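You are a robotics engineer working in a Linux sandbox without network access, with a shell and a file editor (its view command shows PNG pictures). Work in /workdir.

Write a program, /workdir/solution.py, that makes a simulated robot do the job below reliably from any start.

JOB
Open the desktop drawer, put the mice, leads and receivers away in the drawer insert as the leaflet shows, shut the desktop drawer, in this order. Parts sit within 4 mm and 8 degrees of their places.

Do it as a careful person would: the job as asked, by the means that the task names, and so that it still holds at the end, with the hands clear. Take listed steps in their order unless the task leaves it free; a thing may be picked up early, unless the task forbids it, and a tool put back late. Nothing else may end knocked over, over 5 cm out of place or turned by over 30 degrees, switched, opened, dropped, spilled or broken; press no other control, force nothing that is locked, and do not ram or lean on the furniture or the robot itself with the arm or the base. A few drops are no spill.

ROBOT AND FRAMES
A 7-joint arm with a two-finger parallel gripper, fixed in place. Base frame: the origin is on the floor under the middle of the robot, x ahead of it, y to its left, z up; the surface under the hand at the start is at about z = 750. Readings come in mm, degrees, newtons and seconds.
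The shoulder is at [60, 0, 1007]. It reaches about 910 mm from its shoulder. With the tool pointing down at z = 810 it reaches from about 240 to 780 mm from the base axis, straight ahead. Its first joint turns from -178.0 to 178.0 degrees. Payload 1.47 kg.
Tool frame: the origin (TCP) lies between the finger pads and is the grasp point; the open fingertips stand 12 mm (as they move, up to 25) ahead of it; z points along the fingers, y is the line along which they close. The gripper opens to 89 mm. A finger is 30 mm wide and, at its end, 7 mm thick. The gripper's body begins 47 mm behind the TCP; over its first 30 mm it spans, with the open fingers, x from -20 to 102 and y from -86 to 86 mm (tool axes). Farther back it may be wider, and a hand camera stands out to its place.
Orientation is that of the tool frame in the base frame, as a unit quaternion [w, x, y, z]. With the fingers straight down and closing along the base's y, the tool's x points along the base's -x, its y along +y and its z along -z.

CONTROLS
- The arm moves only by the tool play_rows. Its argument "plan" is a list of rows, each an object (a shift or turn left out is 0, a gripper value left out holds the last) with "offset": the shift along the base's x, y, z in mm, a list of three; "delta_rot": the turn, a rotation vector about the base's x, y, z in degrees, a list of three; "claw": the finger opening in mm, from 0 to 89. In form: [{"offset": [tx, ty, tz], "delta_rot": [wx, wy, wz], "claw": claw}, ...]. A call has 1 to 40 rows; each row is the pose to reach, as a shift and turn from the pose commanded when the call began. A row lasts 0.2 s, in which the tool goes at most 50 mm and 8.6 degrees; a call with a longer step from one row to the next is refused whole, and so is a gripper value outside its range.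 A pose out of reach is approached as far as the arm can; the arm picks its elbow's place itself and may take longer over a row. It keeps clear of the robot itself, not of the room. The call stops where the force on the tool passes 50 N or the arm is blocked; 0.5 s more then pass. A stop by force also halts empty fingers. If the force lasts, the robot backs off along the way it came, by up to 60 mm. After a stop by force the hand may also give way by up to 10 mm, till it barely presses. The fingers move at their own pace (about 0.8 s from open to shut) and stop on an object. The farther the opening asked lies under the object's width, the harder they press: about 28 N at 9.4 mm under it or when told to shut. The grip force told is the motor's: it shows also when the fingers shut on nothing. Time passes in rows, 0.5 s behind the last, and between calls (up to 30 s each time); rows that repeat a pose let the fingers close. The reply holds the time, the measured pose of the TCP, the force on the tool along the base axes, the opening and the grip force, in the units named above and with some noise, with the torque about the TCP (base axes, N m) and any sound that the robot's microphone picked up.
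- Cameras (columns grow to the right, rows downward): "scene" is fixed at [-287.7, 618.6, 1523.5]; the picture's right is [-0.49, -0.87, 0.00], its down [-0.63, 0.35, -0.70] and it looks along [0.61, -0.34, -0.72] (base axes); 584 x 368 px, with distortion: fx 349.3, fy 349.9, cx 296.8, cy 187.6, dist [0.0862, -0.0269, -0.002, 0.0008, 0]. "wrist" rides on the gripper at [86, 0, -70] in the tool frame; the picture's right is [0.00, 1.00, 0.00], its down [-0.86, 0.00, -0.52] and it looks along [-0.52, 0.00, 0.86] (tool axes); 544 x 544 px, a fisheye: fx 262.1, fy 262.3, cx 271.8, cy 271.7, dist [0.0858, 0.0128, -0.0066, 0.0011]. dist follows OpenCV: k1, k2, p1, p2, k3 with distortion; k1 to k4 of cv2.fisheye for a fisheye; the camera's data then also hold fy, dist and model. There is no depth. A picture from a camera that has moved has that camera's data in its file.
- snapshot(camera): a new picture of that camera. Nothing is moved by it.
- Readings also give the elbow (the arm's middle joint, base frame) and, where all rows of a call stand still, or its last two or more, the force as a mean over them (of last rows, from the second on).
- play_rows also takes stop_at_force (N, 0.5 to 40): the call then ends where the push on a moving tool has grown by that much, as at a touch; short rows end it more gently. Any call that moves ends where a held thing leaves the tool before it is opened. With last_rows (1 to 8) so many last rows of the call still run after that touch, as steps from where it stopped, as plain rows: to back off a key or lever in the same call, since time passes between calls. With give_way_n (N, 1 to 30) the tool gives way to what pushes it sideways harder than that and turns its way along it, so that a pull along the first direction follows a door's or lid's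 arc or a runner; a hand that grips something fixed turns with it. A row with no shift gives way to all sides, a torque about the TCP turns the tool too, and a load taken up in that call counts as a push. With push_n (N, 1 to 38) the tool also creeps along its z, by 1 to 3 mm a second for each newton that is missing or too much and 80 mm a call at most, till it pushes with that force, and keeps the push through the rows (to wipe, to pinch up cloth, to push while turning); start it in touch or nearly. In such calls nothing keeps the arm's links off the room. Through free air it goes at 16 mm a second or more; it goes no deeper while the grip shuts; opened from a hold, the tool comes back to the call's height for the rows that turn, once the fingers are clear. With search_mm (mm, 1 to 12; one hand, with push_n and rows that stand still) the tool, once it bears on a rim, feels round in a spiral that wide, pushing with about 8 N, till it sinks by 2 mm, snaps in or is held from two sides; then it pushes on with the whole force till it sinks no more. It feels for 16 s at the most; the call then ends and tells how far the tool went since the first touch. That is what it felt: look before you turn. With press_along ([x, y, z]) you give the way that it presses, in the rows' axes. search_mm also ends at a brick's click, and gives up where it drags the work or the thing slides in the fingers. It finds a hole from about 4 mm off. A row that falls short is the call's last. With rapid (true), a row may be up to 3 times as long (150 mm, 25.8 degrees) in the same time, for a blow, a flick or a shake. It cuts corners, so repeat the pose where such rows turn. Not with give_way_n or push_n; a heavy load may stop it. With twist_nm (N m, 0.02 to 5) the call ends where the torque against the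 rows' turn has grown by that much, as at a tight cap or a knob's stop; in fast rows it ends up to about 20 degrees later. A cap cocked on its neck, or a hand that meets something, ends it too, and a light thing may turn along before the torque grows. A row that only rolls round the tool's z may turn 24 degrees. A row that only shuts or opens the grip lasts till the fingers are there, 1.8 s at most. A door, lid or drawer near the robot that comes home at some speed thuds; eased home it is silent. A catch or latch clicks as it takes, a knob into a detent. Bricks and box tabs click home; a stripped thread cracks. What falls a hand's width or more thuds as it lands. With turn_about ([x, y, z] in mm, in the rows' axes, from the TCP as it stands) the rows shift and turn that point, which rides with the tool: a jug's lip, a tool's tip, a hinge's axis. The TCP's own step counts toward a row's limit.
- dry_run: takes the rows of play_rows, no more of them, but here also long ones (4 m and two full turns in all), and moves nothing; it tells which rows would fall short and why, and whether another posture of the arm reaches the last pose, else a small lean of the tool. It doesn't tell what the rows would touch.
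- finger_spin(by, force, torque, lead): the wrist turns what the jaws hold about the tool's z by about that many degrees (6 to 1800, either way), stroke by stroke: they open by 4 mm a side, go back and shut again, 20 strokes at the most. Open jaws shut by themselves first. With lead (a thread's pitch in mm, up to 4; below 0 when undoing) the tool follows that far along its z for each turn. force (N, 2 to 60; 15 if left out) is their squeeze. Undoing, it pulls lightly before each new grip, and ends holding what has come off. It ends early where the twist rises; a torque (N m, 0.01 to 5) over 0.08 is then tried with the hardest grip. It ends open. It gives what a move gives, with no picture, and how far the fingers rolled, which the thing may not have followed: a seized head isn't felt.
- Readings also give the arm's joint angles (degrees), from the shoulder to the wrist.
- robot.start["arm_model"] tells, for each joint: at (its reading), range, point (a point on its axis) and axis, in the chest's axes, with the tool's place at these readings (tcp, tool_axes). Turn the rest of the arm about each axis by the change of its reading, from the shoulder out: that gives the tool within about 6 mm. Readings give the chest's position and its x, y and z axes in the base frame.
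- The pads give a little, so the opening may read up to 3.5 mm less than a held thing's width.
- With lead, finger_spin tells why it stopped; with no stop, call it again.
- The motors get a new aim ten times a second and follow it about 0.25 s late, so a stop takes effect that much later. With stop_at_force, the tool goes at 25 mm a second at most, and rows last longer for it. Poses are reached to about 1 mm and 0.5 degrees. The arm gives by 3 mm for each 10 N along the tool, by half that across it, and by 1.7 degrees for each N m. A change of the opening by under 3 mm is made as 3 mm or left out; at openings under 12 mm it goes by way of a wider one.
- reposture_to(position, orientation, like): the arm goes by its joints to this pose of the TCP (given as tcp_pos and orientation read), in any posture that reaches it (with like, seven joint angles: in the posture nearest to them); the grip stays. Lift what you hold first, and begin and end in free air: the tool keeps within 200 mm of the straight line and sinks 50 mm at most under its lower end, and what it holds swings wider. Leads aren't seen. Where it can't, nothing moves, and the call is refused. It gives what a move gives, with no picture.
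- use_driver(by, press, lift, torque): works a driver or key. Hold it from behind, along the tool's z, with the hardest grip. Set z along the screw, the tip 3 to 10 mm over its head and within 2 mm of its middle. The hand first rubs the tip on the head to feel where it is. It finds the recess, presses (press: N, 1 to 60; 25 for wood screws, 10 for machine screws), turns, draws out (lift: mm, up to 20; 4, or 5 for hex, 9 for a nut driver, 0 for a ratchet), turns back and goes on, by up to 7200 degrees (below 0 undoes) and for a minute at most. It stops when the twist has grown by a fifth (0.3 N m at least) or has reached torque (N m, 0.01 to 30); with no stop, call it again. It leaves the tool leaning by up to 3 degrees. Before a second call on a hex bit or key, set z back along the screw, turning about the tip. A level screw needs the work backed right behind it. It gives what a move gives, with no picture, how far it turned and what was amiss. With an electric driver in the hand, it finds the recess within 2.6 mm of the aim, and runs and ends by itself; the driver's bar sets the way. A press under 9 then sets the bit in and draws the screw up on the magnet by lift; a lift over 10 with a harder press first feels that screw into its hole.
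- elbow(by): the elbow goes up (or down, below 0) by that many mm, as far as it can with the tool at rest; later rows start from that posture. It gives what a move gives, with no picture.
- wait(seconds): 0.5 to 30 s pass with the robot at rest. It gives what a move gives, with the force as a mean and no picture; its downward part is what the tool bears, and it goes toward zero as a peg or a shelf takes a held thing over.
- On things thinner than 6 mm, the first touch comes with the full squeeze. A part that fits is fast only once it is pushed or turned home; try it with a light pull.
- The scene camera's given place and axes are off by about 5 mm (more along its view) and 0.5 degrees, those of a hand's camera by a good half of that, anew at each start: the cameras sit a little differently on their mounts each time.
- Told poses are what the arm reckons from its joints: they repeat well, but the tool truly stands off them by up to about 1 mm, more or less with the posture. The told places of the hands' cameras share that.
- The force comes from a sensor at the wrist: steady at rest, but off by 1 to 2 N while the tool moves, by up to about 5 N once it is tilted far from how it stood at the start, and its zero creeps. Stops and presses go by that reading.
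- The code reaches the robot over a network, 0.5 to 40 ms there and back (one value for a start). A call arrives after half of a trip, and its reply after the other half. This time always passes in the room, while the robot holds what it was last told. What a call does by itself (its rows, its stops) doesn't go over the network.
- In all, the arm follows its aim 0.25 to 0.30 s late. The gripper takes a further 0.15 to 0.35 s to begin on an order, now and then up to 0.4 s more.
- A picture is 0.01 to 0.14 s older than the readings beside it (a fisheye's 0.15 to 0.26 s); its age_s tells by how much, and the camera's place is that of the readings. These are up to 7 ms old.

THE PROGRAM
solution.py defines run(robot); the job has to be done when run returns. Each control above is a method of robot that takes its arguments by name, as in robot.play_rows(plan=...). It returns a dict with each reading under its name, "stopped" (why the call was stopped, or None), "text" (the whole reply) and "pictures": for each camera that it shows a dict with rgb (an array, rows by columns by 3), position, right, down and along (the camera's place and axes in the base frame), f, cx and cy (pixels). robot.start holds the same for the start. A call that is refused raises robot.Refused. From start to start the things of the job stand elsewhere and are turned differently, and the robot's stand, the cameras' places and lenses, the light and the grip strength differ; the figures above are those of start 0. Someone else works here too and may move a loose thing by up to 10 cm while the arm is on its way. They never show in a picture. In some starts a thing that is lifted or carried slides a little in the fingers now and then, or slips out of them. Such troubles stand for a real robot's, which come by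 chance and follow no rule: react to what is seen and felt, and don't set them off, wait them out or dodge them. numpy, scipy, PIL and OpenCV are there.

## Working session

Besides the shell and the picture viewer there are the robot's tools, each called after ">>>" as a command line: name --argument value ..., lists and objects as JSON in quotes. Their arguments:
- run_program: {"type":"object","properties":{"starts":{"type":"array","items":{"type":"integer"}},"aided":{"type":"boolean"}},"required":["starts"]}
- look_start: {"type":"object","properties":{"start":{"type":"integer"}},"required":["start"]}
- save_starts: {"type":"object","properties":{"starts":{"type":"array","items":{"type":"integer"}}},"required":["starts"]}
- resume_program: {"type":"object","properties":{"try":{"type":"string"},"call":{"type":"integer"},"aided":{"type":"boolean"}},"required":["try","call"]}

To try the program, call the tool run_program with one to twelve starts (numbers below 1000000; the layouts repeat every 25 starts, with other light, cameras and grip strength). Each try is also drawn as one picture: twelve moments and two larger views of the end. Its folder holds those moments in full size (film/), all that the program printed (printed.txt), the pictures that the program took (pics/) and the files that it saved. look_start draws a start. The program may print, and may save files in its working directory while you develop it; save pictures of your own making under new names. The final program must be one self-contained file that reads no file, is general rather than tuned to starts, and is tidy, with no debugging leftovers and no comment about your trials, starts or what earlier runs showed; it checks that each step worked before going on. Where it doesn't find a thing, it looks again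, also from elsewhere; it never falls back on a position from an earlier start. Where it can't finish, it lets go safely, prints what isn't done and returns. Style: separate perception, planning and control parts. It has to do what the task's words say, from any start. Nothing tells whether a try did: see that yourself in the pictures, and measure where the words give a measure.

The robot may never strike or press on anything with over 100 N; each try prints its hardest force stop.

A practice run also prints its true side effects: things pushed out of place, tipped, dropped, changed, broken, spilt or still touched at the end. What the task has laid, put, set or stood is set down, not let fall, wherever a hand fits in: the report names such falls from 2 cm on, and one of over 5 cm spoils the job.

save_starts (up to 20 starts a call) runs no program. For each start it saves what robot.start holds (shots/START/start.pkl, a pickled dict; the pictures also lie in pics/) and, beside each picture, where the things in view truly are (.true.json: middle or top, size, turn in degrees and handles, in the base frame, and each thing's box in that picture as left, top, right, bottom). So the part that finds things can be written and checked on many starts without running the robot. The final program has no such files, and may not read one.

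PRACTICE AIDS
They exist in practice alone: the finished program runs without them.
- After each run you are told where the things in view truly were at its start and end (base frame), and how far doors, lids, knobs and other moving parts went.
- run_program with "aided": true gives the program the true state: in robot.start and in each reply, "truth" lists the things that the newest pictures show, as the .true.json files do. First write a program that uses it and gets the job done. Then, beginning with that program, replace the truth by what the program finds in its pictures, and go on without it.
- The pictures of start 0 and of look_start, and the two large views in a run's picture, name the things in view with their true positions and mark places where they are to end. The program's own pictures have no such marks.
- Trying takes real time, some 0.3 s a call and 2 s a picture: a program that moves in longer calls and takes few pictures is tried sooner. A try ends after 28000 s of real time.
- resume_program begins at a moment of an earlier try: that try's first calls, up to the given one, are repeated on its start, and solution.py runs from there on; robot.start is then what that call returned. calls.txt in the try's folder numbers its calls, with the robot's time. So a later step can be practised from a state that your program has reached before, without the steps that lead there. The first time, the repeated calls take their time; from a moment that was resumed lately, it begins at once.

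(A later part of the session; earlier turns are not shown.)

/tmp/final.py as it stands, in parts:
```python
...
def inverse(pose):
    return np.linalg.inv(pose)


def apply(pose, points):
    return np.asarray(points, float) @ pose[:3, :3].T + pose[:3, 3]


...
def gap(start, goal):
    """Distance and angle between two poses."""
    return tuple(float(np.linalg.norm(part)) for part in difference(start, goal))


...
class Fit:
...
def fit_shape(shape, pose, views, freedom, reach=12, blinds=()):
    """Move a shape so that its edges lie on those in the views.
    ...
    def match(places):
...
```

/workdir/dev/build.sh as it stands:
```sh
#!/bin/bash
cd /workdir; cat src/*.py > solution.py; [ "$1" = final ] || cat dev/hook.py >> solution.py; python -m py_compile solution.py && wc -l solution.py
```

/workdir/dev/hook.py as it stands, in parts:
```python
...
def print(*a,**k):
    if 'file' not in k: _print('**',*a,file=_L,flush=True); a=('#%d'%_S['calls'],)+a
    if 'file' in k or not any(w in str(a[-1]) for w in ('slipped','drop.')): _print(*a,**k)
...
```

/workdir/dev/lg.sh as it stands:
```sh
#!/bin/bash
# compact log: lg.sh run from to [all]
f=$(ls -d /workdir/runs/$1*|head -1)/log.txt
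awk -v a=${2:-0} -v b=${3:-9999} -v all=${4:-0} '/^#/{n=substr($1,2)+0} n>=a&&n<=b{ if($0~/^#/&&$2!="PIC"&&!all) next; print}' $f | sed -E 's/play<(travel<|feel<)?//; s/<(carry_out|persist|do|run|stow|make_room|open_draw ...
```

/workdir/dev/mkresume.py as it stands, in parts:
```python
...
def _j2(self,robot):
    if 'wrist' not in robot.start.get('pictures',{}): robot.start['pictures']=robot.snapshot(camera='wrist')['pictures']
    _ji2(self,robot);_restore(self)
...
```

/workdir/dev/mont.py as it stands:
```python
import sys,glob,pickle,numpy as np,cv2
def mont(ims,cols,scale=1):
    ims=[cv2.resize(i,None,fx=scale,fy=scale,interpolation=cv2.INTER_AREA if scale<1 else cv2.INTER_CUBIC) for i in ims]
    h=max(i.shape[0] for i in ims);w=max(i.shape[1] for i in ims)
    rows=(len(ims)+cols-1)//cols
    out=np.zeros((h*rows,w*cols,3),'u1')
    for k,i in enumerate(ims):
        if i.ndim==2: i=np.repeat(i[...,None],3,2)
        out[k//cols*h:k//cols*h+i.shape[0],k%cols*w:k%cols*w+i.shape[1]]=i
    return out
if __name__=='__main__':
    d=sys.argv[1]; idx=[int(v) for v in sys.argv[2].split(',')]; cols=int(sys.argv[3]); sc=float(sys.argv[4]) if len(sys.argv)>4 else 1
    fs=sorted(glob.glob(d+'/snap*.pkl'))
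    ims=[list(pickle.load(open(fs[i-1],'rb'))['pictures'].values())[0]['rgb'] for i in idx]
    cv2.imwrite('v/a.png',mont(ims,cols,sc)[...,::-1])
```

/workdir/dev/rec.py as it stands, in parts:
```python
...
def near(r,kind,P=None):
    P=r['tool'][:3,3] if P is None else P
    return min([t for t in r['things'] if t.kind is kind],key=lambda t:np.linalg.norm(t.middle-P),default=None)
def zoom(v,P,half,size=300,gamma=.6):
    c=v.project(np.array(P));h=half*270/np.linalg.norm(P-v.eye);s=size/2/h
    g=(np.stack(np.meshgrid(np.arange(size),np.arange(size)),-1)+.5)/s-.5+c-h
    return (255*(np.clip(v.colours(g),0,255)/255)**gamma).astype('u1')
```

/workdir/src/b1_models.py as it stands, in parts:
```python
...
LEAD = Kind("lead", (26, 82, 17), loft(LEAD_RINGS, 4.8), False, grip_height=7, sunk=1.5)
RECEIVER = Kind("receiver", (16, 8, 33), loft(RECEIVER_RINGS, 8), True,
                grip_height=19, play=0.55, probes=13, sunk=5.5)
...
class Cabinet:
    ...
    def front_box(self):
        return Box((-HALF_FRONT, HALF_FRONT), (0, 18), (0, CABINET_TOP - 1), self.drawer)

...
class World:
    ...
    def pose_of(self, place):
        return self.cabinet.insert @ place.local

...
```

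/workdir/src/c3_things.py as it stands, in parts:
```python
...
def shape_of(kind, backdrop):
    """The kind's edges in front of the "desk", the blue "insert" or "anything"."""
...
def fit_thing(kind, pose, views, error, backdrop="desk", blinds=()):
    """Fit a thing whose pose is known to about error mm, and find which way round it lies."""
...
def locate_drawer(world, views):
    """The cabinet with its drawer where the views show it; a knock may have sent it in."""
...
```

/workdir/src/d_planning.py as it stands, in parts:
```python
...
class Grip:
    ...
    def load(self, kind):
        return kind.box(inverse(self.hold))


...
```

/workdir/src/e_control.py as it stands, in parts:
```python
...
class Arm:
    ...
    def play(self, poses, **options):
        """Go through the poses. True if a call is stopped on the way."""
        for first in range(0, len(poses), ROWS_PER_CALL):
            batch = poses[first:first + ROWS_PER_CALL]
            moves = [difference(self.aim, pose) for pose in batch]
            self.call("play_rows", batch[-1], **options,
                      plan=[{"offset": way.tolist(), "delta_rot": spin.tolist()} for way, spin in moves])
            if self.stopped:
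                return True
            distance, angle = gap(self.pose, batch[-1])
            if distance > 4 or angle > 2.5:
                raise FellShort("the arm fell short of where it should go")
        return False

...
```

```bash
cd /workdir && cat dev/mkresume.py; cat dev/ls.sh; awk '{print $1,$2,$4}' runs/044_start310/calls.txt | sed -n '1,140p' | sed 's/play_rows/p/;s/snapshot/S/' | tr '\n' ';'; echo; grep -E "^#(12[5-9]|13[0-9]|14[0-5]) |TRANSFER" runs/045_start310/log.txt | cut -c1-210 | head -40
```

```text
# mkresume.py run pic [extra.py]: solution.py that goes on with the world as logged at that picture
import sys,pickle,subprocess
run,n=sys.argv[1],int(sys.argv[2])
subprocess.run('/workdir/dev/build.sh')
r=pickle.load(open('/workdir/runs/%s/p%03d.pkl'%(run,n),'rb'));s=r['state']
code='''
def _restore(job):
    K={k.name:k for k in (*STOWING_ORDER,STAND)};K.update({k.name+str(i):k for i,k in enumerate((*FALLEN,LEAD_ON_BACK))})
    W=World(Cabinet(np.array(%r),np.array(%r),%r),places_for([WHITE_MOUSE]*2+[BLACK_MOUSE]*2),[Thing(K[k],np.array(p)) for k,p in %r])
    for p,f in zip(W.places,%r): p.filled=p.stowed=f
    job.in_a_row=1;job.world=W;job.lookout.cameras.mount=np.array(%r)
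_ji2=Job.__init__
def _j2(self,robot):
    if 'wrist' not in robot.start.get('pictures',{}): robot.start['pictures']=robot.snapshot(camera='wrist')['pictures']
    _ji2(self,robot);_restore(self)
Job.__init__=_j2
'''%(s['cab'][0].tolist(),s['cab'][1].tolist(),float(s['cab'][2]),[(k,p.tolist()) for k,p in s['loose']],[bool(f) for f in s['filled']],r['mount'].tolist())
open('/workdir/solution.py','a').write(code+(open(sys.argv[3]).read() if len(sys.argv)>3 else ''))
print('resume at call',r['call']-1,r['who'])
#!/bin/bash
# short log without routine fits
/workdir/dev/lg.sh $1 ${2:-0} ${3:-9999} ${4:-0} | grep -v "PIC\|fit_insert\|fit white\|fit black\|fit lead\|fit rec\|receivers_in\|feel_in.*True\|fit_held\|fit_cab\|camera_mount" | sed -E 's/ g [0-9.]+ F / F /; s/ j \[.*\] / /; s/== TRANSFER/>/; s/ mouse//; s/travel //; s/\.[0-9]?([] ])/\1/g; s/ cost.*//' | cut -c1-150
1 0.0 S;2 4.9 reposture_to;3 6.5 p;4 8.0 p;5 8.0 S;6 11.1 p;7 12.6 p;8 12.6 S;9 13.7 elbow;10 16.7 p;11 18.2 p;12 18.2 S;13 21.2 p;14 22.8 p;15 22.8 S;16 50.1 p;17 51.0 elbow;18 54.1 p;19 55.7 p;20 55.7 S;21 57.5 p;22 60.5 p;23 60.5 S;24 62.3 p;25 63.5 p;26 64.9 p;27 66.5 p;28 69.2 p;29 73.0 p;30 74.6 p;31 76.3 p;32 76.3 S;33 79.4 p;34 80.9 p;35 80.9 S;36 84.0 p;37 85.5 p;38 85.5 S;39 97.8 p;40 98.9 elbow;41 102.1 p;42 103.7 p;43 103.7 S;44 105.5 p;45 108.4 p;46 108.5 S;47 110.3 p;48 111.6 p;49 113.2 p;50 115.0 p;51 116.6 p;52 118.5 p;53 121.2 p;54 122.7 p;55 124.5 p;56 128.5 p;57 130.1 p;58 130.1 S;59 131.9 p;60 134.7 p;61 134.7 S;62 136.5 p;63 137.7 p;64 139.3 p;65 141.1 p;66 142.6 p;67 144.6 p;68 147.0 p;69 148.6 p;70 150.4 p;71 154.4 p;72 158.4 p;73 159.9 p;74 159.9 S;75 161.7 p;76 164.7 p;77 164.7 S;78 166.5 p;79 167.9 p;80 169.4 p;81 171.0 p;82 172.6 p;83 174.5 p;84 177.2 p;85 178.7 p;86 180.5 p;87 187.1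 p;88 188.7 p;89 190.5 p;90 190.5 S;91 193.5 p;92 195.1 p;93 195.1 S;94 198.1 p;95 198.1 S;96 215.1 p;97 216.2 elbow;98 220.4 p;99 222.0 p;100 225.0 p;101 226.7 p;102 233.7 p;103 236.5 p;104 238.1 p;105 239.8 p;106 245.2 p;107 247.2 p;108 247.2 S;109 249.8 p;110 249.8 S;111 252.0 p;112 253.8 p;113 255.4 p;114 255.4 S;115 257.0 p;116 260.0 p;117 260.0 S;118 261.8 p;119 263.2 p;120 264.8 p;121 267.8 p;122 269.3 p;123 269.3 S;124 271.1 p;125 274.4 p;126 275.9 p;127 277.7 p;128 277.7 S;129 279.0 p;130 284.1 p;131 285.6 p;132 285.6 S;133 287.3 p;134 290.1 p;135 290.1 S;136 291.9 p;137 293.1 p;138 294.6 p;139 295.5 elbow;140 297.8 p;
== TRANSFER white mouse [ -33.4 -184.2  -16.8] -> [-100. -230.   -0.] desk az90 lean0 cost 0.5
== TRANSFER black mouse [  86.  -166.6   14.2] -> [  80. -275.   -0.] desk az90 lean0 cost 1.4
== TRANSFER receiver stand [-316.7 -164.4  104.1] -> [-320.  -200.   104.1] desk az90 lean0 cost 0.2
== TRANSFER white mouse [-100.2 -230.3    0.2] -> [-126.   -77.2    0. ] place az90 lean10 cost 2.7
== TRANSFER white mouse [-499.  -180.8  108.9] -> [-42.  -77.2   0. ] place az90 lean10 cost 6.3
#125 t271 open_to<let_go<put_into<carry_out<carry_out<stow_next 3 [533.1 -87.7 801.9] e[-0.1  0.   0. ] w 66.4 g 0.0 F [-0.3, 0.3, 0.3] j [ -8  13  -2 135   6  23 -16]  
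#126 t272 play<travel<move<let_go<put_into<carry_out 6 [532.8 -88.2 856.9] e[-0.4 -0.5  0. ] w 66.4 g 0.1 F [-0.3, 0.2, 0.0] j [ -8   6  -3 133   4  32 -14]  
#127 PIC 24 wrist<carry_out<carry_out<stow_next<do<run cpu 55
== TRANSFER black mouse [  82.3 -274.3   -0.2] -> [126.  -77.3  -0. ] place az90 lean10 cost 3.0
#128 t274 open_to<reach_for<carry_out<carry_out<stow_next<do 3 [532.8 -88.2 856.7] e[-0.3 -0.4 -0.2] w 70.5 g 0.0 F [-0.3, 0.3, 0.1] j [ -8   6  -3 133   4  32 -14]  
#129 t278 play<travel<follow_route<go<reach_for<carry_out 14 [ 335.2 -212.2  871.9] e[-0.2 -0.3  0. ] w 70.5 g 0.0 F [0.0, 0.5, 0.0] j [-22 -22 -19 157  -1  36 -40]  
#130 t279 play<travel<move<follow_route<go<reach_for 5 [ 335.4 -212.2  838.9] e[-0.  -0.3  0. ] w 70.5 g 0.1 F [-0.1, 0.2, 0.4] j [-20 -16 -21 159   2  28 -42]  
#131 PIC 25 wrist<look_at<reach_for<carry_out<carry_out<stow_next cpu 56
#132 t281 play<travel<move<reach_for<carry_out<carry_out 5 [ 335.9 -211.4  838.9] e[0.5 0.2 0. ] w 70.5 g 0.0 F [-0.1, 0.3, 0.2] j [-20 -16 -21 159   2  28 -42]  
#133 t284 play<feel<take<carry_out<carry_out<stow_next 12 [ 335.1 -211.8  784.1] e[-0.3 -0.2  0.2] w 70.5 g 0.0 F [0.0, 0.3, 0.1] j [-13  -4 -26 160  16  16 -54]  
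#134 PIC 26 wrist<check_unmoved<take<carry_out<carry_out<stow_next cpu 56
#135 t286 shut_on<take<carry_out<carry_out<stow_next<do 3 [ 335.1 -211.7  784. ] e[-0.3 -0.1  0.1] w 56.0 g 27.9 F [0.0, 0.4, 0.5] j [-13  -4 -26 160  16  16 -54]  
#136 t287 play<feel<creep<take<carry_out<carry_out 3 [ 335.1 -212.2  799. ] e[-0.3 -0.6  0.1] w 56.0 g 28.2 F [0.0, 0.1, -0.6] j [-15  -8 -25 160  10  19 -49]  
#137 t288 play<travel<move<take<carry_out<carry_out 5 [ 335.  -211.2  828.3] e[-0.4  0.4 -0.6] w 56.0 g 27.2 F [-0.1, 0.1, -0.7] j [-19 -14 -22 160   3  26 -44]  
#138 t292 play<travel<follow_route<go<put_into<carry_out 14 [ 532.3 -256.1  893.1] e[0.3 0.1 0. ] w 56.0 g 28.2 F [-0.1, 0.2, -0.5] j [-14  12 -16 118  12  43 -38]  
#139 t294 play<travel<move<follow_route<go<put_into 5 [ 532.2 -256.4  832.7] e[ 0.2 -0.2 -0.4] w 56.0 g 28.0 F [0.1, 0.3, -0.4] j [-16  18 -14 120  17  34 -42]  
#140 PIC 27 wrist<put_into<carry_out<carry_out<stow_next<do cpu 56
#141 t295 play<travel<move<lower<feel_in<put_into 5 [ 531.4 -257.4  818.4] e[-0.6 -0.1 -0.3] w 56.0 g 27.8 F [-0.1, 0.3, -0.3] j [-16  20 -14 120  18  32 -44]  
#142 t299 play<feel<lower<feel_in<put_into<carry_out 13 [ 532.1 -257.8  802. ] e[ 0.1 -0.5  2.3] w 56.0 g 28.2 F [0.1, 0.0, 0.4] j [-17  22 -13 121  19  30 -45] stopped in row 13: the force on the tool changed 
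#143 t300 open_to<let_go<put_into<carry_out<carry_out<stow_next 3 [ 532.1 -257.8  802.1] e[0.  0.  0.1] w 66.4 g 0.1 F [0.1, 0.1, 0.4] j [-17  22 -13 121  19  30 -45]  
#144 t302 play<travel<move<let_go<put_into<carry_out 6 [ 532.2 -257.5  857.1] e[0.1 0.3 0.1] w 66.4 g 0.2 F [0.0, 0.2, 0.1] j [-16  16 -15 119  15  38 -41]  
#145 PIC 28 wrist<carry_out<carry_out<stow_next<do<run cpu 57
== TRANSFER black mouse [ 449.2 -279.1  -67.3] -> [ 42.  -78.1  -0. ] place az90 lean10 cost 6.2
== TRANSFER lead [ 177.2 -259.3  -85.2] -> [198.  -56.3  -0. ] place az-90 lean0 cost 3.6
== TRANSFER lead [ 334.8 -181.  -119.9] -> [-198.   -55.7    0. ] place az90 lean10 cost 6.8
== TRANSFER receiver [-342.9 -205.1 -165.8] -> [-198.  -120.1  180. ] place az-90 lean0 cost 4.8
== TRANSFER receiver [-298.8 -194.3 -165.8] -> [ 198.  -119.1  180. ] place az-90 lean0 cost 9.6
== TRANSFER receiver stand [-319.8 -200.6  104.3] -> [-316.4 -165.1  104.2] desk az90 lean0 cost 0.2
```

```bash
cd /workdir && python - <<'E'
import pickle
for n in range(18,25):
    r=pickle.load(open('runs/045_start310/p%03d.pkl'%n,'rb'));print(n,r['who'][:40],r['state']['filled'])
E
cat dev/until.py; python dev/mkresume.py 045_start310 21
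```

```text
18 wrist<check_unmoved<take<carry_out<carry [False, False, False, False, False, False, False, False]
19 wrist<put_into<carry_out<carry_out<stow_ [False, False, False, False, False, False, False, False]
20 wrist<carry_out<carry_out<stow_next<do<r [False, False, False, False, False, False, False, False]
21 wrist<look_at<reach_for<carry_out<carry_ [True, False, False, False, False, False, False, False]
22 wrist<check_unmoved<take<carry_out<carry [True, False, False, False, False, False, False, False]
23 wrist<put_into<carry_out<carry_out<stow_ [True, False, False, False, False, False, False, False]
24 wrist<carry_out<carry_out<stow_next<do<r [True, False, False, False, False, False, False, False]

Job.stow_next=lambda self: 1/0
2519 solution.py
resume at call 112 wrist<look_at<reach_for<carry_out<carry_out<stow_next
```

>>> resume_program --try "044_start310" --call 141 --aided true

```text
start 310: the program ran to its end; ended at 675 s after 192 calls; force stops 0; side effects: none; picture: runs/046_start310/film.png
truly, at the start (base frame, mm): desktop drawer middle [673.0, -130.0, 780.0], slid to 0.0 (shut 0.0, open 165.0); white travel mouse middle [430.0, -97.0, 766.0], turned -107.0 degrees; white travel mouse middle [433.0, 369.0, 766.0], turned 19.0 degrees; black travel mouse middle [448.0, -217.0, 766.0], turned -76.0 degrees; black travel mouse middle [337.0, -580.0, 766.0], turned -156.0 degrees; tied lead middle [356.0, -308.0, 758.0], turned -175.0 degrees; white receiver middle [444.0, 208.0, 775.0], turned -76.0 degrees; tied lead middle [434.0, -466.0, 758.0], turned 150.0 degrees; white receiver middle [455.0, 165.0, 775.0], turned -76.0 degrees; receiver stand middle [449.0, 187.0, 760.0], turned -76.0 degrees
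truly, at the end (base frame, mm): desktop drawer middle [673.0, -130.0, 780.0], slid to -0.0 (shut 0.0, open 165.0); leaflet middle [734.0, -123.0, 971.0], turned -91.0 degrees; receiver stand middle [413.0, 191.0, 760.0], turned -76.0 degrees
truly, parts that move: desktop drawer slides from 0 (shut) to 165 (open) mm: 0 at the start, 0 to 165 on the way, -0 at the end
#191 Everything is put away and the drawer is shut.
calls 191 pics 35 cpu 27 wall 308
```

```bash
cd /workdir && dev/ls.sh 046_start310 | head -20; python dev/ver.py 045 046 2>&1 | tail -5; cat dev/slips.py | head -30
```

```text
 locate_drawer 167 change [0 0 -0]
 SURVEY 10000000 w(-751,-151,16) l(177,-258,8) l(336,-181,8) b(450,-277,16) b(82,-275,16) S(-320,-201,10) r^0(-299,-196,26) r^0(-342,-207,26) 
> white [-750 -151 -154] -> [-500 -155 -0] desk az-90 lean10
> white [-500 -155 0] -> [-42 -77 -0] place az90 lean10
> black [82 -274 -0] -> [126 -77 0 ] place az90 lean10
> black [450 -278 -67] -> [42 -77 -0 ] place az90 lean10
> lead [177 -259 -85] -> [198 -56 -0 ] place az-90 lean0
 plug_depth -0.7
> lead [337 -182 -120] -> [-198 -55 0 ] place az90 lean10
 plug_depth -0.2
> receiver [-342 -206 -165] -> [-198 -120 180 ] place az-90 lean0
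> receiver [-299 -195 -165] -> [198 -119 180 ] place az-90 lean0
 locate_drawer 167 change [0 -0 -0]
** Everything is put away and the drawer is shut.
045_start310 ins w 1.2 z0.0 0° | w 1.0 z0.0 0° | b 1.0 z0.0 1° | b 1.0 z0.0 0° | l 1.2 z0.0 0° | l 0.8 z0.0 1° | r 0.1 z-0.5 1° | r 0.1 z-0.5 0°
045_start316 ins w 0.6 z0.0 0° | w 0.3 z0.0 0° | b 1.3 z0.0 0° | b 0.9 z0.0 0° | l 3.7 z3.0 2° | l 0.7 z0.0 1° | r 0.2 z-0.5 0° | r 1.2 z-0.5 0°
045_start321 ins w 0.6 z0.0 0° | w 1.1 z0.0 0° | b 0.3 z0.0 0° | b 0.9 z0.0 0° | l 1.6 z0.0 0° | l 0.8 z0.0 0° | r 0.9 z-0.5 0° | r 0.2 z-0.5 0°
046_start310 ins w 1.0 z0.0 0° | w 1.0 z0.0 0° | b 1.6 z0.0 0° | b 0.2 z0.0 0° | l 1.2 z0.0 0° | l 0.2 z0.0 1° | r 0.1 z-0.5 0° | r 0.1 z-0.5 0°
from lib import *
import re
for f in sorted(glob.glob('/workdir/runs/*/log.txt')):
    L=open(f).read().split('\n');C=None
    for i,l in enumerate(L):
        if 'fit_cabinet' in l and '[' in l: v=[float(x) for x in re.findall(r'-?[\d.]+',l[l.index('['):])];C=displacement(v)
        if '== TRANSFER' in l: tr=l
        pos=lambda l:np.array([float(x) for x in re.findall(r'-?[\d.]+',l[l.index('['):l.index(']')])])
        if 'shut_on' in l and l[0]=='#': p0=pos(l);t0=int(l.split()[1][1:])
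        if 'left the tool' in l and C is not None:
            print(f.split('/')[-2],tr[12:26],'desk' if 'desk' in tr else 'place','from',apply(inverse(C),p0).round(),'at',apply(inverse(C),pos(l)).round(),'dt',int(l.split()[1][1:])-t0,l[l.index('stopped'):][:18] if 'stopped' in l else '')
```

```bash
cd /workdir && awk '/TRANSFER lead/{c++} c>=1' runs/045_start316/log.txt | grep -n "" | sed -n '1,200p' | grep -E "TRANSFER|fit|feel|lower|PIC|let_go|shut_on" | cut -c1-230 | tail -60 | head -48; grep -E "fit lead" runs/045_start316/log.txt | tail -3
```

```text
38:#213 t452 shut_on<take<carry_out<carry_out<stow_next<do 3 [374.4 252.4 782. ] e[ 0.  -0.4  0.1] w 26.1 g 28.0 F [0.2, -0.3, 0.4] j [ 50   8 -11 143   4  29  20]  
39:#214 t453 play<feel<creep<take<carry_out<carry_out 3 [374.3 252.9 796.2] e[-0.  -0.  -0.7] w 26.1 g 27.8 F [0.1, -0.5, 0.0] j [ 50   6 -11 142   2  32  21]  
43:#218 PIC 48 wrist<put_into<carry_out<carry_out<stow_next<do cpu 91
44:    fit_held lead change [-0.2  5.  -7.9 -2.   1.1 -1.6] prior err [ 0.7 -1.   0.2  0.1 -0.1  0.4] post err [ 0.6  4.3 -7.7 -1.9  0.9 -1.2]
45:    locate_pockets fit_insert change [-0.8  2.2  0.   0.   0.   0. ]
46:#219 t466 play<travel<move<lower<feel_in<put_into 5 [271.2 581.  823.8] e[-0.2  0.3  0. ] w 26.1 g 27.8 F [0.2, -0.3, 0.1] j [  62   37   11   90  -10   52 -150]  
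47:#220 t469 play<feel<lower<feel_in<put_into<carry_out 12 [271.3 581.6 808.7] e[-0.1  0.9  1.4] w 26.1 g 28.3 F [0.5, 0.1, 1.0] j [  62   38   11   91  -11   51 -150] stopped in row 12: the force on the tool changed by as much as
48:    feel_in lead True probes 1 at [-0.5  0.7 -1.6]
49:#221 t471 open_to<let_go<put_into<carry_out<carry_out<stow_next 3 [271.2 580.7 809. ] e[-0.1 -0.9  0.3] w 35.9 g 0.0 F [0.1, -0.2, 0.4] j [  62   38   11   91  -11   51 -150]  
50:#222 t472 play<travel<move<let_go<put_into<carry_out 6 [271.8 580.7 863.7] e[ 0.5 -0.7 -0.1] w 35.9 g 0.0 F [0.1, -0.2, 0.2] j [  61   34   12   88  -10   57 -150]  
51:#223 PIC 49 wrist<carry_out<carry_out<stow_next<do<run cpu 91
52:    fit lead 0.71 seen 1.00 change [-0.3 -3.   1.8] err [-0.1  1.4 -3.   0.   0.  -0. ]
53:== TRANSFER receiver [-146.2 -222.1  170. ] -> [-198.  -117.8  180. ] place az-90 lean0 cost 4.4
57:#227 PIC 50 wrist<look_at<reach_for<carry_out<carry_out<stow_next cpu 92
58:    fit receiver stand 0.80 seen 1.00 change [-0.8  0.1 -0.1] err [-0.   0.4  0.   0.   0.   0.1]
59:    fit receiver 0.93 seen 1.00 change [-0.4 -0.4  0.2] err [1.  0.7 0.5 0.  0.  0.4]
61:#229 t488 play<feel<take<carry_out<carry_out<stow_next 12 [194.  428.6 802.9] e[-0.1  0.  -0.1] w 30.0 g 0.1 F [0.1, -0.1, 0.3] j [ 82  12  -9 133   4  36  34]  
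62:#230 t490 shut_on<take<carry_out<carry_out<stow_next<do 3 [193.9 428.6 802.9] e[-0.2  0.  -0.1] w 16.0 g 28.2 F [0.1, -0.3, 0.4] j [ 82  12 -10 133   3  36  35]  
63:#231 t491 play<feel<creep<take<carry_out<carry_out 4 [194.  428.9 818.7] e[-0.1  0.3  0.7] w 16.0 g 27.9 F [-0.2, -0.3, -0.1] j [ 82  10 -10 132   2  38  36]  
67:#235 PIC 51 wrist<put_into<carry_out<carry_out<stow_next<do cpu 92
68:    fit_held receiver change [-0.   0.2  0.2  0.2  0.  -0. ] prior err [-0.2  0.5 -0.6  0.   0.   0.3] post err [-0.2  0.4 -0.4  0.   0.   0.3]
69:    locate_pockets fit_insert change [ 0.1 -0.5  0.   0.   0.   0. ]
70:#236 t499 play<travel<move<lower<feel_in<put_into 5 [231.  538.6 827.2] e[ 0.3 -0.3 -0.5] w 16.0 g 28.1 F [0.1, -0.3, 0.3] j [ 79  28  -8 104   5  48  24]  
71:#237 t502 play<feel<lower<feel_in<put_into<carry_out 14 [231.1 539.4 809.6] e[0.4 0.5 2.9] w 16.0 g 27.7 F [0.1, -0.7, 0.4] j [ 79  29  -7 105   5  46  24] stopped in row 14: the force on the tool changed by as much as was aske
72:    feel_in receiver True probes 1 at [ 0.7 -0.1 -0.1]
73:#238 t504 open_to<let_go<put_into<carry_out<carry_out<stow_next 3 [231.1 539.4 809.6] e[0. 0. 0.] w 26.1 g 0.0 F [0.0, -0.6, 0.3] j [ 79  29  -7 105   5  46  24]  
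74:#239 t505 play<travel<move<let_go<put_into<carry_out 6 [231.1 539.1 864.4] e[ 0.  -0.3 -0.2] w 26.1 g 0.1 F [0.1, -0.2, 0.0] j [ 79  24  -7 102   4  53  25]  
75:#240 PIC 52 wrist<carry_out<carry_out<stow_next<do<run cpu 92
76:    fit receiver 0.85 seen 1.00 change [-0.2  0.7 -0.4] err [-0.4  0.5  0.5  0.   0.  -0.1]
77:== TRANSFER receiver [-103.4 -230.5  169.9] -> [ 198.  -118.3  180. ] place az-90 lean0 cost 5.8
81:#244 PIC 53 wrist<look_at<reach_for<carry_out<carry_out<stow_next cpu 92
82:    fit receiver stand 0.78 seen 1.00 change [-0.1  0.2  0. ] err [-0.4 -0.6  0.   0.   0.   0.1]
83:    fit receiver 0.94 seen 1.00 change [-0.2 -0.2  0.1] err [-0.6  0.4  0.5  0.   0.   0.2]
85:#246 t516 play<feel<take<carry_out<carry_out<stow_next 12 [218.4 392.3 803.3] e[-0.5 -0.4  0.3] w 30.0 g 0.0 F [0.1, -0.3, 0.4] j [ 76   8  -8 138   2  34  31]  
86:#247 t518 shut_on<take<carry_out<carry_out<stow_next<do 3 [218.4 392.2 803.3] e[-0.4 -0.4  0.2] w 16.0 g 27.8 F [0.3, -0.1, 0.3] j [ 76   8  -8 138   2  34  31]  
87:#248 t519 play<feel<creep<take<carry_out<carry_out 3 [218.4 392.8 817.9] e[-0.5  0.1 -0.1] w 16.0 g 27.9 F [0.1, -0.3, 0.1] j [ 76   6  -8 138   1  36  32]  
91:#252 PIC 54 wrist<put_into<carry_out<carry_out<stow_next<do cpu 93
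92:    fit_held receiver change [ 0.   0.4  0.3  0.7  0.1 -0. ] prior err [ 0.2  0.1 -0.3  0.   0.   0.3] post err [ 0.2 -0.1 -0.   0.   0.   0.2]
93:    locate_pockets fit_insert change [ 0.6 -0.5  0.   0.   0.  -0.1]
94:#253 t528 play<travel<move<lower<feel_in<put_into 5 [511.5 258.1 827.9] e[ 0.2 -0.5 -0.1] w 16.0 g 27.8 F [0.1, -0.2, 0.2] j [ 55  22 -27 116  14  45 -26]  
95:#254 t531 play<feel<lower<feel_in<put_into<carry_out 14 [511.4 258.9 809.7] e[0.1 0.3 2.7] w 16.0 g 27.5 F [0.1, -0.2, 0.5] j [ 55  24 -26 116  15  42 -26] stopped in row 14: the force on the tool changed by as much as was aske
96:    feel_in receiver True probes 1 at [ 0.3 -0.2 -0.3]
97:#255 t532 open_to<let_go<put_into<carry_out<carry_out<stow_next 3 [511.4 258.9 809.7] e[0. 0. 0.] w 26.1 g 0.1 F [0.2, -0.2, 0.2] j [ 55  24 -26 116  15  42 -26]  
98:#256 t534 play<travel<move<let_go<put_into<carry_out 6 [511.3 258.7 864.7] e[-0.1 -0.2  0. ] w 26.1 g 0.1 F [0.1, -0.3, 0.0] j [ 56  18 -28 114  11  50 -23]  
99:#257 PIC 55 wrist<carry_out<carry_out<stow_next<do<run cpu 93
100:    fit receiver 0.89 seen 1.00 change [-0.   0.4 -0.7] err [ 0.4 -0.2  0.5  0.   0.  -0.5]
105:#262 PIC 56 wrist<views_from<check_drawer<shut_drawer<do<run cpu 93
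108:#265 PIC 57 wrist<views_from<check_drawer<shut_drawer<do<run cpu 93
    fit lead 0.71 seen 1.00 change [-0.3 -3.   1.8] err [-0.1  1.4 -3.   0.   0.  -0. ]
    fit lead 0.69 seen 1.00 change [-2.4 -2.6  1.2] err [-0.6  0.5 -3.   0.   0.  -0.6]
    fit lead 0.69 seen 1.00 change [-0.2 -0.3  0.5] err [ 0.8  0.5  0.   0.   0.  -0.3]
```

```bash
cd /workdir && cat > dev/t35.py <<'E'
import re,glob,numpy as np,collections
np.set_printoptions(suppress=True,precision=1,linewidth=200)
num=lambda s:np.array([float(x) for x in re.findall(r'-?\d+\.?\d*',s)])
R=collections.defaultdict(list)
for f in sorted(glob.glob('runs/*/log.txt')):
    run=f.split('/')[1];pic=0
    if int(run[:3])<20: continue
    for l in open(f):
        m=re.search(r'PIC (\d+)',l)
        if m: pic=int(m[1])
        m=re.match(r'\s+fit_held (.*) change \[(.*?)\] prior err \[(.*?)\] post err \[(.*?)\]',l)
        if m: R[m[1]].append((run,pic,num(m[2]),num(m[3]),num(m[4])))
for k,v in R.items():
    pr=np.array([x[3] for x in v]);po=np.array([x[4] for x in v])
    print(k,len(v),'prior med abs',np.median(abs(pr),0),'post',np.median(abs(po),0),'post95',np.percentile(abs(po),95,0))
    for x in v:
        if abs(x[3][:3]).max()>2.5 or abs(x[4][:3]).max()>2.2: print('   ',x[0],x[1],'prior',x[3],'post',x[4])
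E
python dev/t35.py | cut -c1-150
```

```text
white mouse 93 prior med abs [0.3 0.4 0.3 0.1 0.1 0.2] post [0.3 0.3 0.5 0.2 0.1 0.2] post95 [0.9 0.9 1.1 2.1 1.7 0.5]
    030_start109 21 prior [ 0.1  1.6  4.6 -0.   0.2  0.1] post [ 0.2 -0.3 -0.7 -3.1  2.4  0.5]
    034_start103 31 prior [-0.7  1.9  5.8 -0.1  0.1 -0.8] post [-0.6 -0.2 -0.  -3.6  2.6 -0.4]
    041_start169 32 prior [-0.4  1.4  3.6 -0.1  0.1  0.2] post [-0.5 -0.2 -0.9 -2.2 -0.3  0. ]
    041_start5035 37 prior [ 0.1  1.   2.8 -0.  -0.1  0.1] post [ 0.   0.2 -0.4 -2.1 -0.1  0.1]
    041_start5035 75 prior [-0.2  0.8  3.2  0.1  0.1  0.4] post [-0.3  0.3  0.4 -1.5  0.   0.3]
    045_start316 26 prior [ 0.4  2.7  4.8  0.1 -0.2 -1. ] post [ 0.4  0.8 -0.4 -0.1  1.  -0.5]
black mouse 80 prior med abs [0.3 0.5 0.4 0.1 0.1 0.2] post [0.3 0.4 0.3 0.3 0.2 0.2] post95 [0.9 1.1 0.8 2.8 1.5 0.5]
    021_start103 51 prior [-1.2  2.2  4.4 -0.1 -0.1  3.2] post [-0.6 -0.  -0.1 -1.5 -1.5  0.5]
    030_start105 54 prior [-0.5  0.6  5.8 -0.1 -0.2 -0. ] post [-0.3  0.1  0.7 -3.1  2.8  0.2]
    030_start109 29 prior [ 0.3  2.7  2.9 -0.2  0.1  1.1] post [ 0.3 -0.  -0.   1.2  0.3 -0.2]
    034_start105 124 prior [ 0.2  1.2  4.  -0.1  0.1  0. ] post [ 0.3  0.4 -0.2 -3.6  1.9  0.2]
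    041_start5039 105 prior [ 0.4  0.9  3.8  0.1 -0.2 -0. ] post [ 0.4  0.5 -0.2 -3.4  0.3  0.1]
    045_start310 31 prior [ 0.7  0.8  4.5  0.2 -0.2  0.1] post [ 0.9 -0.7 -0.8 -2.8  1.8  0.1]
    045_start316 40 prior [-0.4  1.1  4.   0.1 -0.2  0.2] post [-0.3  0.3  0.2 -3.2  0.6 -0. ]
lead 79 prior med abs [0.3 0.4 0.4 0.1 0.1 0.2] post [0.5 0.6 0.9 1.1 0.4 0.4] post95 [1.4 1.7 3.7 3.2 0.9 1.1]
    021_start100 37 prior [ 0.3 -0.5 -0.5  0.   0.1 -0.5] post [ 0.4  0.8 -3.7 -3.2  0.3  0.2]
    022_start100 3 prior [ 0.2  0.2 -1.4 -0.   0.1 -0. ] post [ 0.6 -0.5 -2.5 -0.6  0.   0.1]
    023_start100 17 prior [-0.   3.7  6.1 -0.1  0.   0.4] post [ 0.1  1.7  0.5  0.8 -0.1  0.4]
    023_start100 27 prior [ 0.4  3.3  6.6 -0.  -0.1 -0.5] post [0.6 1.7 0.8 0.7 0.  0.3]
    030_start105 58 prior [-0.1 -1.  -0.2  0.1  0.1 -0. ] post [ 0.2  0.8 -3.9 -3.   0.6  0.4]
    030_start108 31 prior [ 0.3 -0.1  0.5  0.  -0.2  0.1] post [ 0.8  1.2 -2.5 -3.9  0.8 -0.1]
    030_start113 39 prior [ 0.2 -1.  -0.5  0.1 -0.1  0.3] post [ 1.1 -0.5 -2.5  2.2  0.4 -0.6]
    030_start114 40 prior [ 0.5 -1.5  0.5  0.  -0.1  0.3] post [ 0.8  0.1 -4.5 -4.5  0.3  0.6]
    030_start114 44 prior [ 0.7 -0.2 -0.  -0.2 -0.1  0.3] post [ 0.7 -1.3 -2.7  1.7 -0.1  0.3]
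    031_start118 38 prior [ 0.2  0.5 -0.1 -0.   0.1 -0.2] post [ 0.4 -0.4 -2.6  0.7  0.3 -0.2]
    031_start121 53 prior [-1.  -1.6 -0.6 -0.1 -0.1  0. ] post [-0.9 -0.9 -2.7 -2.3  0.6  0.3]
    031_start124 46 prior [ 0.  -0.   0.3 -0.1  0.1  0.4] post [ 0.5 -0.5 -2.4 -0.9  0.4  0.2]
    032_start116 44 prior [-0.1 -0.3  0.   0.2  0.2  0.4] post [-0.2  0.4 -2.6 -2.5  0.8  1.1]
    034_start105 128 prior [ 0.3 -0.2 -0.1 -0.1 -0.   0.3] post [ 0.7  1.8 -4.9 -4.9  0.4  0.8]
    034_start108 78 prior [ 0.3 -0.7  0.4 -0.1 -0.1  0.2] post [ 0.9  0.6 -2.3 -3.4  0.9  0. ]
    041_start138 146 prior [-0.5  0.8  2.9  0.1  0.1 -0.1] post [-0.6  0.8 -0.1  1.4  0.2 -0.4]
    045_start310 35 prior [ 1.3 -2.   0.2  0.1  0.1  0.2] post [ 1.9 -0.9 -2.5 -2.5  0.9 -0.2]
    045_start316 48 prior [ 0.7 -1.   0.2  0.1 -0.1  0.4] post [ 0.6  4.3 -7.7 -1.9  0.9 -1.2]
    046_start310 22 prior [ 2.2 -2.1 -0.2  0.2  0.1 -0. ] post [ 2.8 -1.  -2.9 -2.   0.9 -0.4]
receiver 74 prior med abs [0.3 0.4 0.5 0.  0.  0.2] post [0.3 0.3 0.5 0.  0.  0.2] post95 [1.  1.5 1.4 0.  0.  0.9]
    030_start116 45 prior [ 0.5  1.2 -0.7  0.   0.  -0.1] post [-0.3  1.6 -5.4  0.   0.   0. ]
```

```bash
cd /workdir/dev && python - <<'E'
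from rec import *
from mont import mont
ims=[]
for n in (48,49,56,57):
    r=load('045_start316',n);W=r['world'];p=W.pose_of(W.places[4])
    P=near(r,LEAD,p[:3,3]).middle
    ims.append(zoom(r['view'],P,65,420))
cv2.imwrite('/tmp/o.png',mont(ims,4)[...,::-1])
E
```

```text
(no output)
```

View /tmp/o.png

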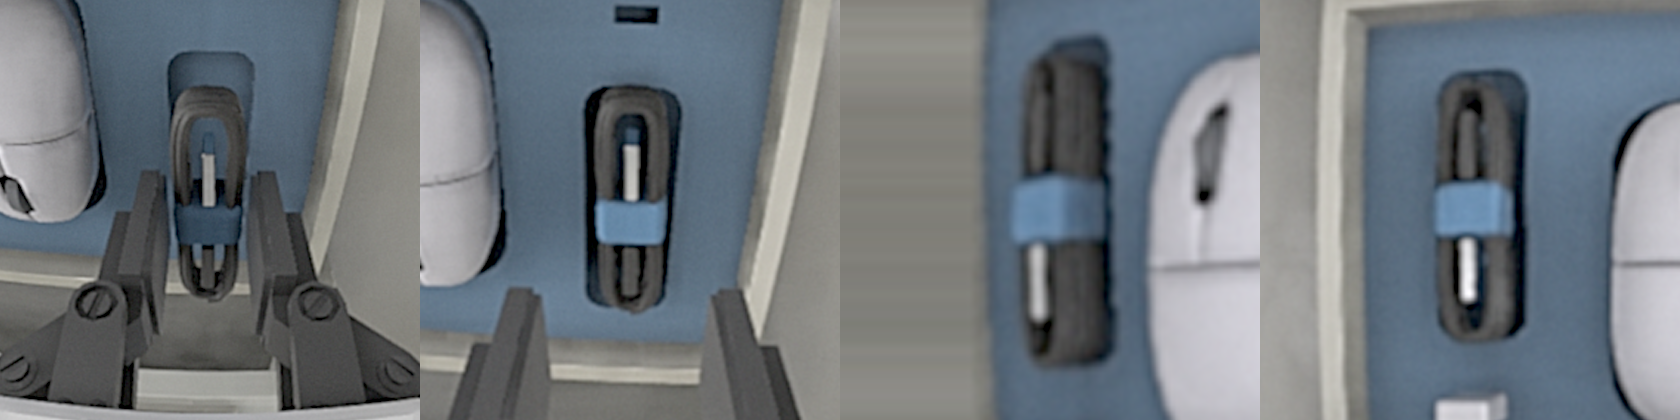

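```bash
cd /workdir/dev && cat > t36.py <<'E'
from rec import *
import collections
R=collections.defaultdict(list)
for d in sorted(glob.glob('/workdir/runs/0[2-9]*')):
    run=os.path.basename(d);fs=sorted(glob.glob(d+'/p[0-9]*.pkl'))
    if len(fs)<4: continue
    if not all('shut_drawer' in pickle.load(open(f,'rb'))['who'] for f in fs[-2:]): continue
    rs=[load(run,int(f[-7:-4])) for f in fs[-2:]];W=rs[1]['world'];V=[r['view'] for r in rs]
    if not rs[0]['truth']: continue
    W.cabinet=locate_drawer(W,V)
    for p in W.places:
        P=W.pose_of(p);k=p.kind;t=min([t for r in rs for t in r['things'] if t.kind is k],key=lambda t:gap(t.pose,P)[0])
        f=fit_thing(k,P,V,3,'insert',[W.cabinet.front_box()])
        g=fit_shape(shape_of(k,'insert'),f.pose,V,(2,2,3,3*(k is not RECEIVER),0,2),5,[W.cabinet.front_box()])
        e=inverse(P)@g.pose;v=np.r_[apply(e,(0,0,k.size[2]/2))-(0,0,k.size[2]/2),Rotation.from_matrix(e[:3,:3]).as_rotvec(degrees=True)]
        R[k.name].append((run,v,t.pose[2,3]-P[2,3],f.support,g.support,(inverse(P)@f.pose)[:2,3]))
pickle.dump(dict(R),open('/tmp/t36.pkl','wb'))
for k,v in R.items():
    a=np.array([x[1] for x in v]);print(k,len(v),'mean',a.mean(0),'sd',a.std(0),'flat max',np.abs([x[5] for x in v]).max(0))
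    for x in sorted(v,key=lambda x:-x[1][2])[:4]+sorted(v,key=lambda x:-abs(x[1][3]))[:3]: print('   ',x[0],x[1],'truez %.1f sup %.2f %.2f'%x[2:5],x[5])
E
time python t36.py
```

```text
white mouse 64 mean [-0.54  0.2  -1.32  0.18 -0.   -0.06] sd [0.73 0.5  0.52 0.19 0.   0.22] flat max [2.35 2.08]
    041_start138 [-0.27 -0.31 -0.07  0.08  0.    0.16] truez 0.0 sup 0.88 0.88 [-0.26 -0.32]
    030_start105 [-0.59  0.02 -0.07  0.04 -0.   -0.19] truez 0.0 sup 0.92 0.92 [-0.59  0.02]
    031_start124 [-0.38  0.15 -0.19  0.02 -0.   -0.14] truez 0.0 sup 0.85 0.85 [-0.34  0.14]
    041_start138 [-1.08 -0.5  -0.25  0.31  0.   -0.01] truez 0.0 sup 0.92 0.92 [-1.06 -0.53]
    034_start108 [ 0.3  -0.48 -1.65  0.59  0.   -0.13] truez 0.0 sup 0.84 0.87 [ 0.65 -0.61]
    030_start113 [-0.61 -0.39 -0.74  0.57 -0.   -0.16] truez 0.0 sup 0.88 0.88 [-0.46 -0.47]
    045_start316 [-0.43  0.23 -1.18  0.55  0.    0.09] truez 0.0 sup 0.86 0.88 [-0.42  0.15]
black mouse 64 mean [-0.29 -0.12 -0.48  1.47 -0.   -0.09] sd [0.48 0.32 0.65 0.68 0.   0.28] flat max [1.57 1.03]
    030_start105 [-0.67 -0.12  1.4   1.67 -0.    0.08] truez 0.0 sup 0.73 0.76 [-0.47 -0.2 ]
    034_start105 [-0.42 -0.1   1.06  1.6  -0.    0.15] truez 0.0 sup 0.73 0.76 [-0.27 -0.16]
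    041_start138 [-0.1  -0.48  0.93  1.18  0.    0.51] truez 0.0 sup 0.62 0.64 [-0.17 -0.47]
    030_start105 [ 0.22 -0.08  0.81  1.4  -0.01 -0.23] truez 0.0 sup 0.69 0.72 [ 0.26 -0.07]
    045_start321 [-0.78 -0.37 -0.32  3.81 -0.    0.16] truez 0.0 sup 0.54 0.57 [-0.71 -0.29]
    031_start117 [ 0.73 -0.56 -0.44  3.03 -0.02 -0.34] truez 0.0 sup 0.65 0.68 [ 0.67 -0.74]
    032_start116 [ 0.51 -0.3  -0.94  2.89 -0.   -0.03] truez 0.0 sup 0.64 0.67 [ 0.51 -0.38]
lead 64 mean [-0.61 -0.65  1.68  0.29  0.   -0.07] sd [0.85 0.77 1.2  0.73 0.01 0.76] flat max [2.35 2.56]
    030_start105 [-2.32 -1.59  4.7   0.04 -0.   -0.36] truez 0.0 sup 0.67 0.74 [-1.14 -1.15]
    034_start105 [-1.76 -0.8   4.26  0.33  0.   -0.2 ] truez 0.0 sup 0.67 0.75 [-0.62 -0.41]
    031_start124 [-1.89 -0.48  4.17  0.46  0.01  0.63] truez 0.0 sup 0.65 0.75 [-0.51 -0.05]
    030_start113 [-2.25 -0.58  3.34 -1.2  -0.   -0.25] truez 0.0 sup 0.65 0.70 [-1.01 -0.05]
    041_start5039 [-1.05 -0.82  1.07  2.18  0.   -1.5 ] truez 0.0 sup 0.66 0.68 [-1.63 -1.05]
    045_start316 [-1.13 -2.99  2.74 -2.05 -0.02  1.65] truez 3.0 sup 0.69 0.75 [-2.35 -2.56]
    046_start310 [-0.51 -0.92  0.24  1.59 -0.01 -1.41] truez 0.0 sup 0.78 0.78 [-0.63 -0.93]
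receiver 64 mean [-0.45  0.02 -1.44  0.    0.    1.  ] sd [0.68 0.49 1.07 0.   0.   2.25] flat max [1.37 1.12]
    030_start105 [-2.28  0.66  2.09  0.    0.   -0.89] truez -0.5 sup 0.70 0.72 [-1.19  0.41]
    034_start105 [-0.77  0.94  0.73  0.    0.    0.81] truez -0.5 sup 0.89 0.89 [-0.43  0.83]
    031_start124 [-1.41  0.56  0.46  0.    0.    0.68] truez -0.5 sup 0.80 0.80 [-1.2   0.46]
    030_start113 [-1.07  0.12  0.39  0.    0.   -1.13] truez -0.5 sup 0.86 0.86 [-0.89  0.06]
    021_start100 [-0.21  0.38 -1.64  0.    0.    2.99] truez -0.5 sup 0.93 0.93 [0.53 0.64]
    021_start100 [ 0.36  0.2  -1.99  0.    0.   -1.22] truez -0.5 sup 0.90 0.91 [-0.55  0.5 ]
    021_start101 [-0.31  0.02 -1.43  0.    0.    1.67] truez -0.5 sup 0.81 0.79 [0.26 0.27]
real	0m32.496s
user	0m31.085s
sys	0m0.532s
```

```bash
cd /workdir && cat > dev/t37.py <<'E'
import re,glob,numpy as np,collections,pickle
np.set_printoptions(suppress=True,precision=1,linewidth=200)
num=lambda s:np.array([float(x) for x in re.findall(r'-?\d+\.?\d*',s)])
R=collections.defaultdict(list);F=collections.defaultdict(list)
for f in sorted(glob.glob('runs/0[2-9]*/log.txt')):
    run=f.split('/')[1];first=False;post=None
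    for l in open(f):
        m=re.match(r'\s+fit_held (.*) change \[(.*?)\]',l)
        if m: post=num(m[2])
        m=re.match(r'\s+feel_in (.*) (True|False) probes (\d+) at \[(.*?)\]',l)
        if m: F[m[1]].append((run,m[2],int(m[3]),num(m[4])[2],post[2]))
        if ' PIC ' in l: first='wrist<carry_out<carry_out' in l
        m=re.match(r'\s+fit (.*) (\d\.\d+) seen .* change \[(.*?)\] err \[(.*?)\]',l)
        if m and first: R[m[1]].append((run,num(m[3]),num(m[4])))
for k,v in R.items():
    d=np.array([np.hypot(*x[1][:2]) for x in v]);print(k,len(v),np.percentile(d,[50,90,97]))
    for x in sorted(v,key=lambda x:-np.hypot(*x[1][:2]))[:5]: print('   ',*x)
for k,v in F.items():
    a=np.array([x[3]-x[4] for x in v]);print(k,'probes',collections.Counter(x[2] for x in v),'left vs gripped hold',np.sort(a)[[0,len(a)//2]],np.sort(a)[-14:])
v=pickle.load(open('/tmp/t36.pkl','rb'))
for k in v: print(k,np.sort([np.hypot(*x[5]) for x in v[k]])[-6:])
E
python dev/t37.py
```

```text
white mouse 82 [0.5 1.  1.2]
    031_start124 [-2.  -0.   0.3] [-0.3 -0.3  0.   0.   0.   0.3]
    023_start100 [-0.8 -1.6 -0.1] [0.4 0.8 0.  0.  0.  0.1]
    032_start100 [ 0.1  1.2 -0.1] [ 0.7  1.   0.   0.   0.  -0.2]
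    031_start121 [0.4 1.1 0.3] [-0.2 -0.4  0.   0.   0.   0.4]
    030_start104 [-1.1  0.3  0.1] [-1.1  0.4  0.   0.   0.   0.3]
black mouse 77 [0.5 0.8 0.9]
    045_start321 [-0.3  1.3  0.3] [0.3 1.2 0.  0.  0.  0.5]
    031_start121 [-0.   1.1  0.1] [-0.5 -0.5  0.   0.   0.   0.5]
    032_start116 [-0.5  0.8 -0. ] [-0.3  0.8  0.   0.   0.   0.1]
    031_start124 [-0.4  0.8 -0.1] [-0.   0.7  0.   0.   0.   0. ]
    030_start108 [0.5 0.7 0. ] [0.9 0.8 0.  0.  0.  0.1]
lead 78 [0.7 1.6 2.3]
    045_start316 [-0.3 -3.   1.8] [-0.1  1.4 -3.   0.   0.  -0. ]
    030_start104 [ 2.1 -1.3 -0.2] [-0.2  0.8  0.   0.   0.   0. ]
    041_start138 [-2.  -1.2 -0.6] [-1.   0.6  0.   0.   0.  -0.6]
    041_start138 [ 1.8 -1.1 -0.2] [-0.4 -0.1  0.   0.   0.  -0.2]
    030_start114 [ 0.2 -2.   0. ] [ 0.5 -2.4  0.   0.   0.   0.1]
receiver 74 [0.5 1.  1.2]
    021_start100 [-0.4  1.3 -0.4] [ 0.4  0.6  0.5  0.   0.  -1.4]
    034_start105 [0.1 1.3 0.3] [-0.3 -0.   0.5  0.   0.   0.4]
    021_start9 [-0.5  1.1 -0.5] [-0.4  1.5  0.5  0.   0.  -0.6]
    032_start116 [ 0.1  1.2 -1.1] [-0.3  0.9  0.5  0.   0.  -1.1]
    041_start5035 [-0.1  1.2 -0.3] [-0.3  0.6  0.5  0.   0.  -0. ]
white mouse probes Counter({1: 84, 5: 7, 3: 1, 6: 1}) left vs gripped hold [-0.4  0.2] [2.8 2.8 3.4 3.5 4.1 5.  5.1 5.7 7.8 7.8 7.9 7.9 8.3 8.8]
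black mouse probes Counter({1: 79}) left vs gripped hold [-1.1  0.3] [1.3 1.4 1.6 2.1 2.3 2.4 2.6 3.1 3.9 4.3 4.7 4.8 5.2 5.9]
lead probes Counter({1: 70, 6: 5, 2: 2, 4: 1}) left vs gripped hold [0.1 1.2] [2.8 2.8 2.8 2.9 3.6 3.7 3.8 3.8 4.1 5.1 5.6 6.3 6.8 6.8]
receiver probes Counter({1: 64, 3: 9, 5: 1}) left vs gripped hold [-0.8 -0.2] [0.  0.1 0.1 0.2 0.3 0.5 0.5 0.6 0.8 0.9 0.9 1.  1.3 9.5]
white mouse [1.6 1.8 2.  2.  2.1 3.1]
black mouse [1.  1.  1.1 1.1 1.2 1.6]
lead [1.9 2.  2.1 2.2 2.3 3.5]
receiver [1.3 1.3 1.3 1.3 1.4 1.6]
```

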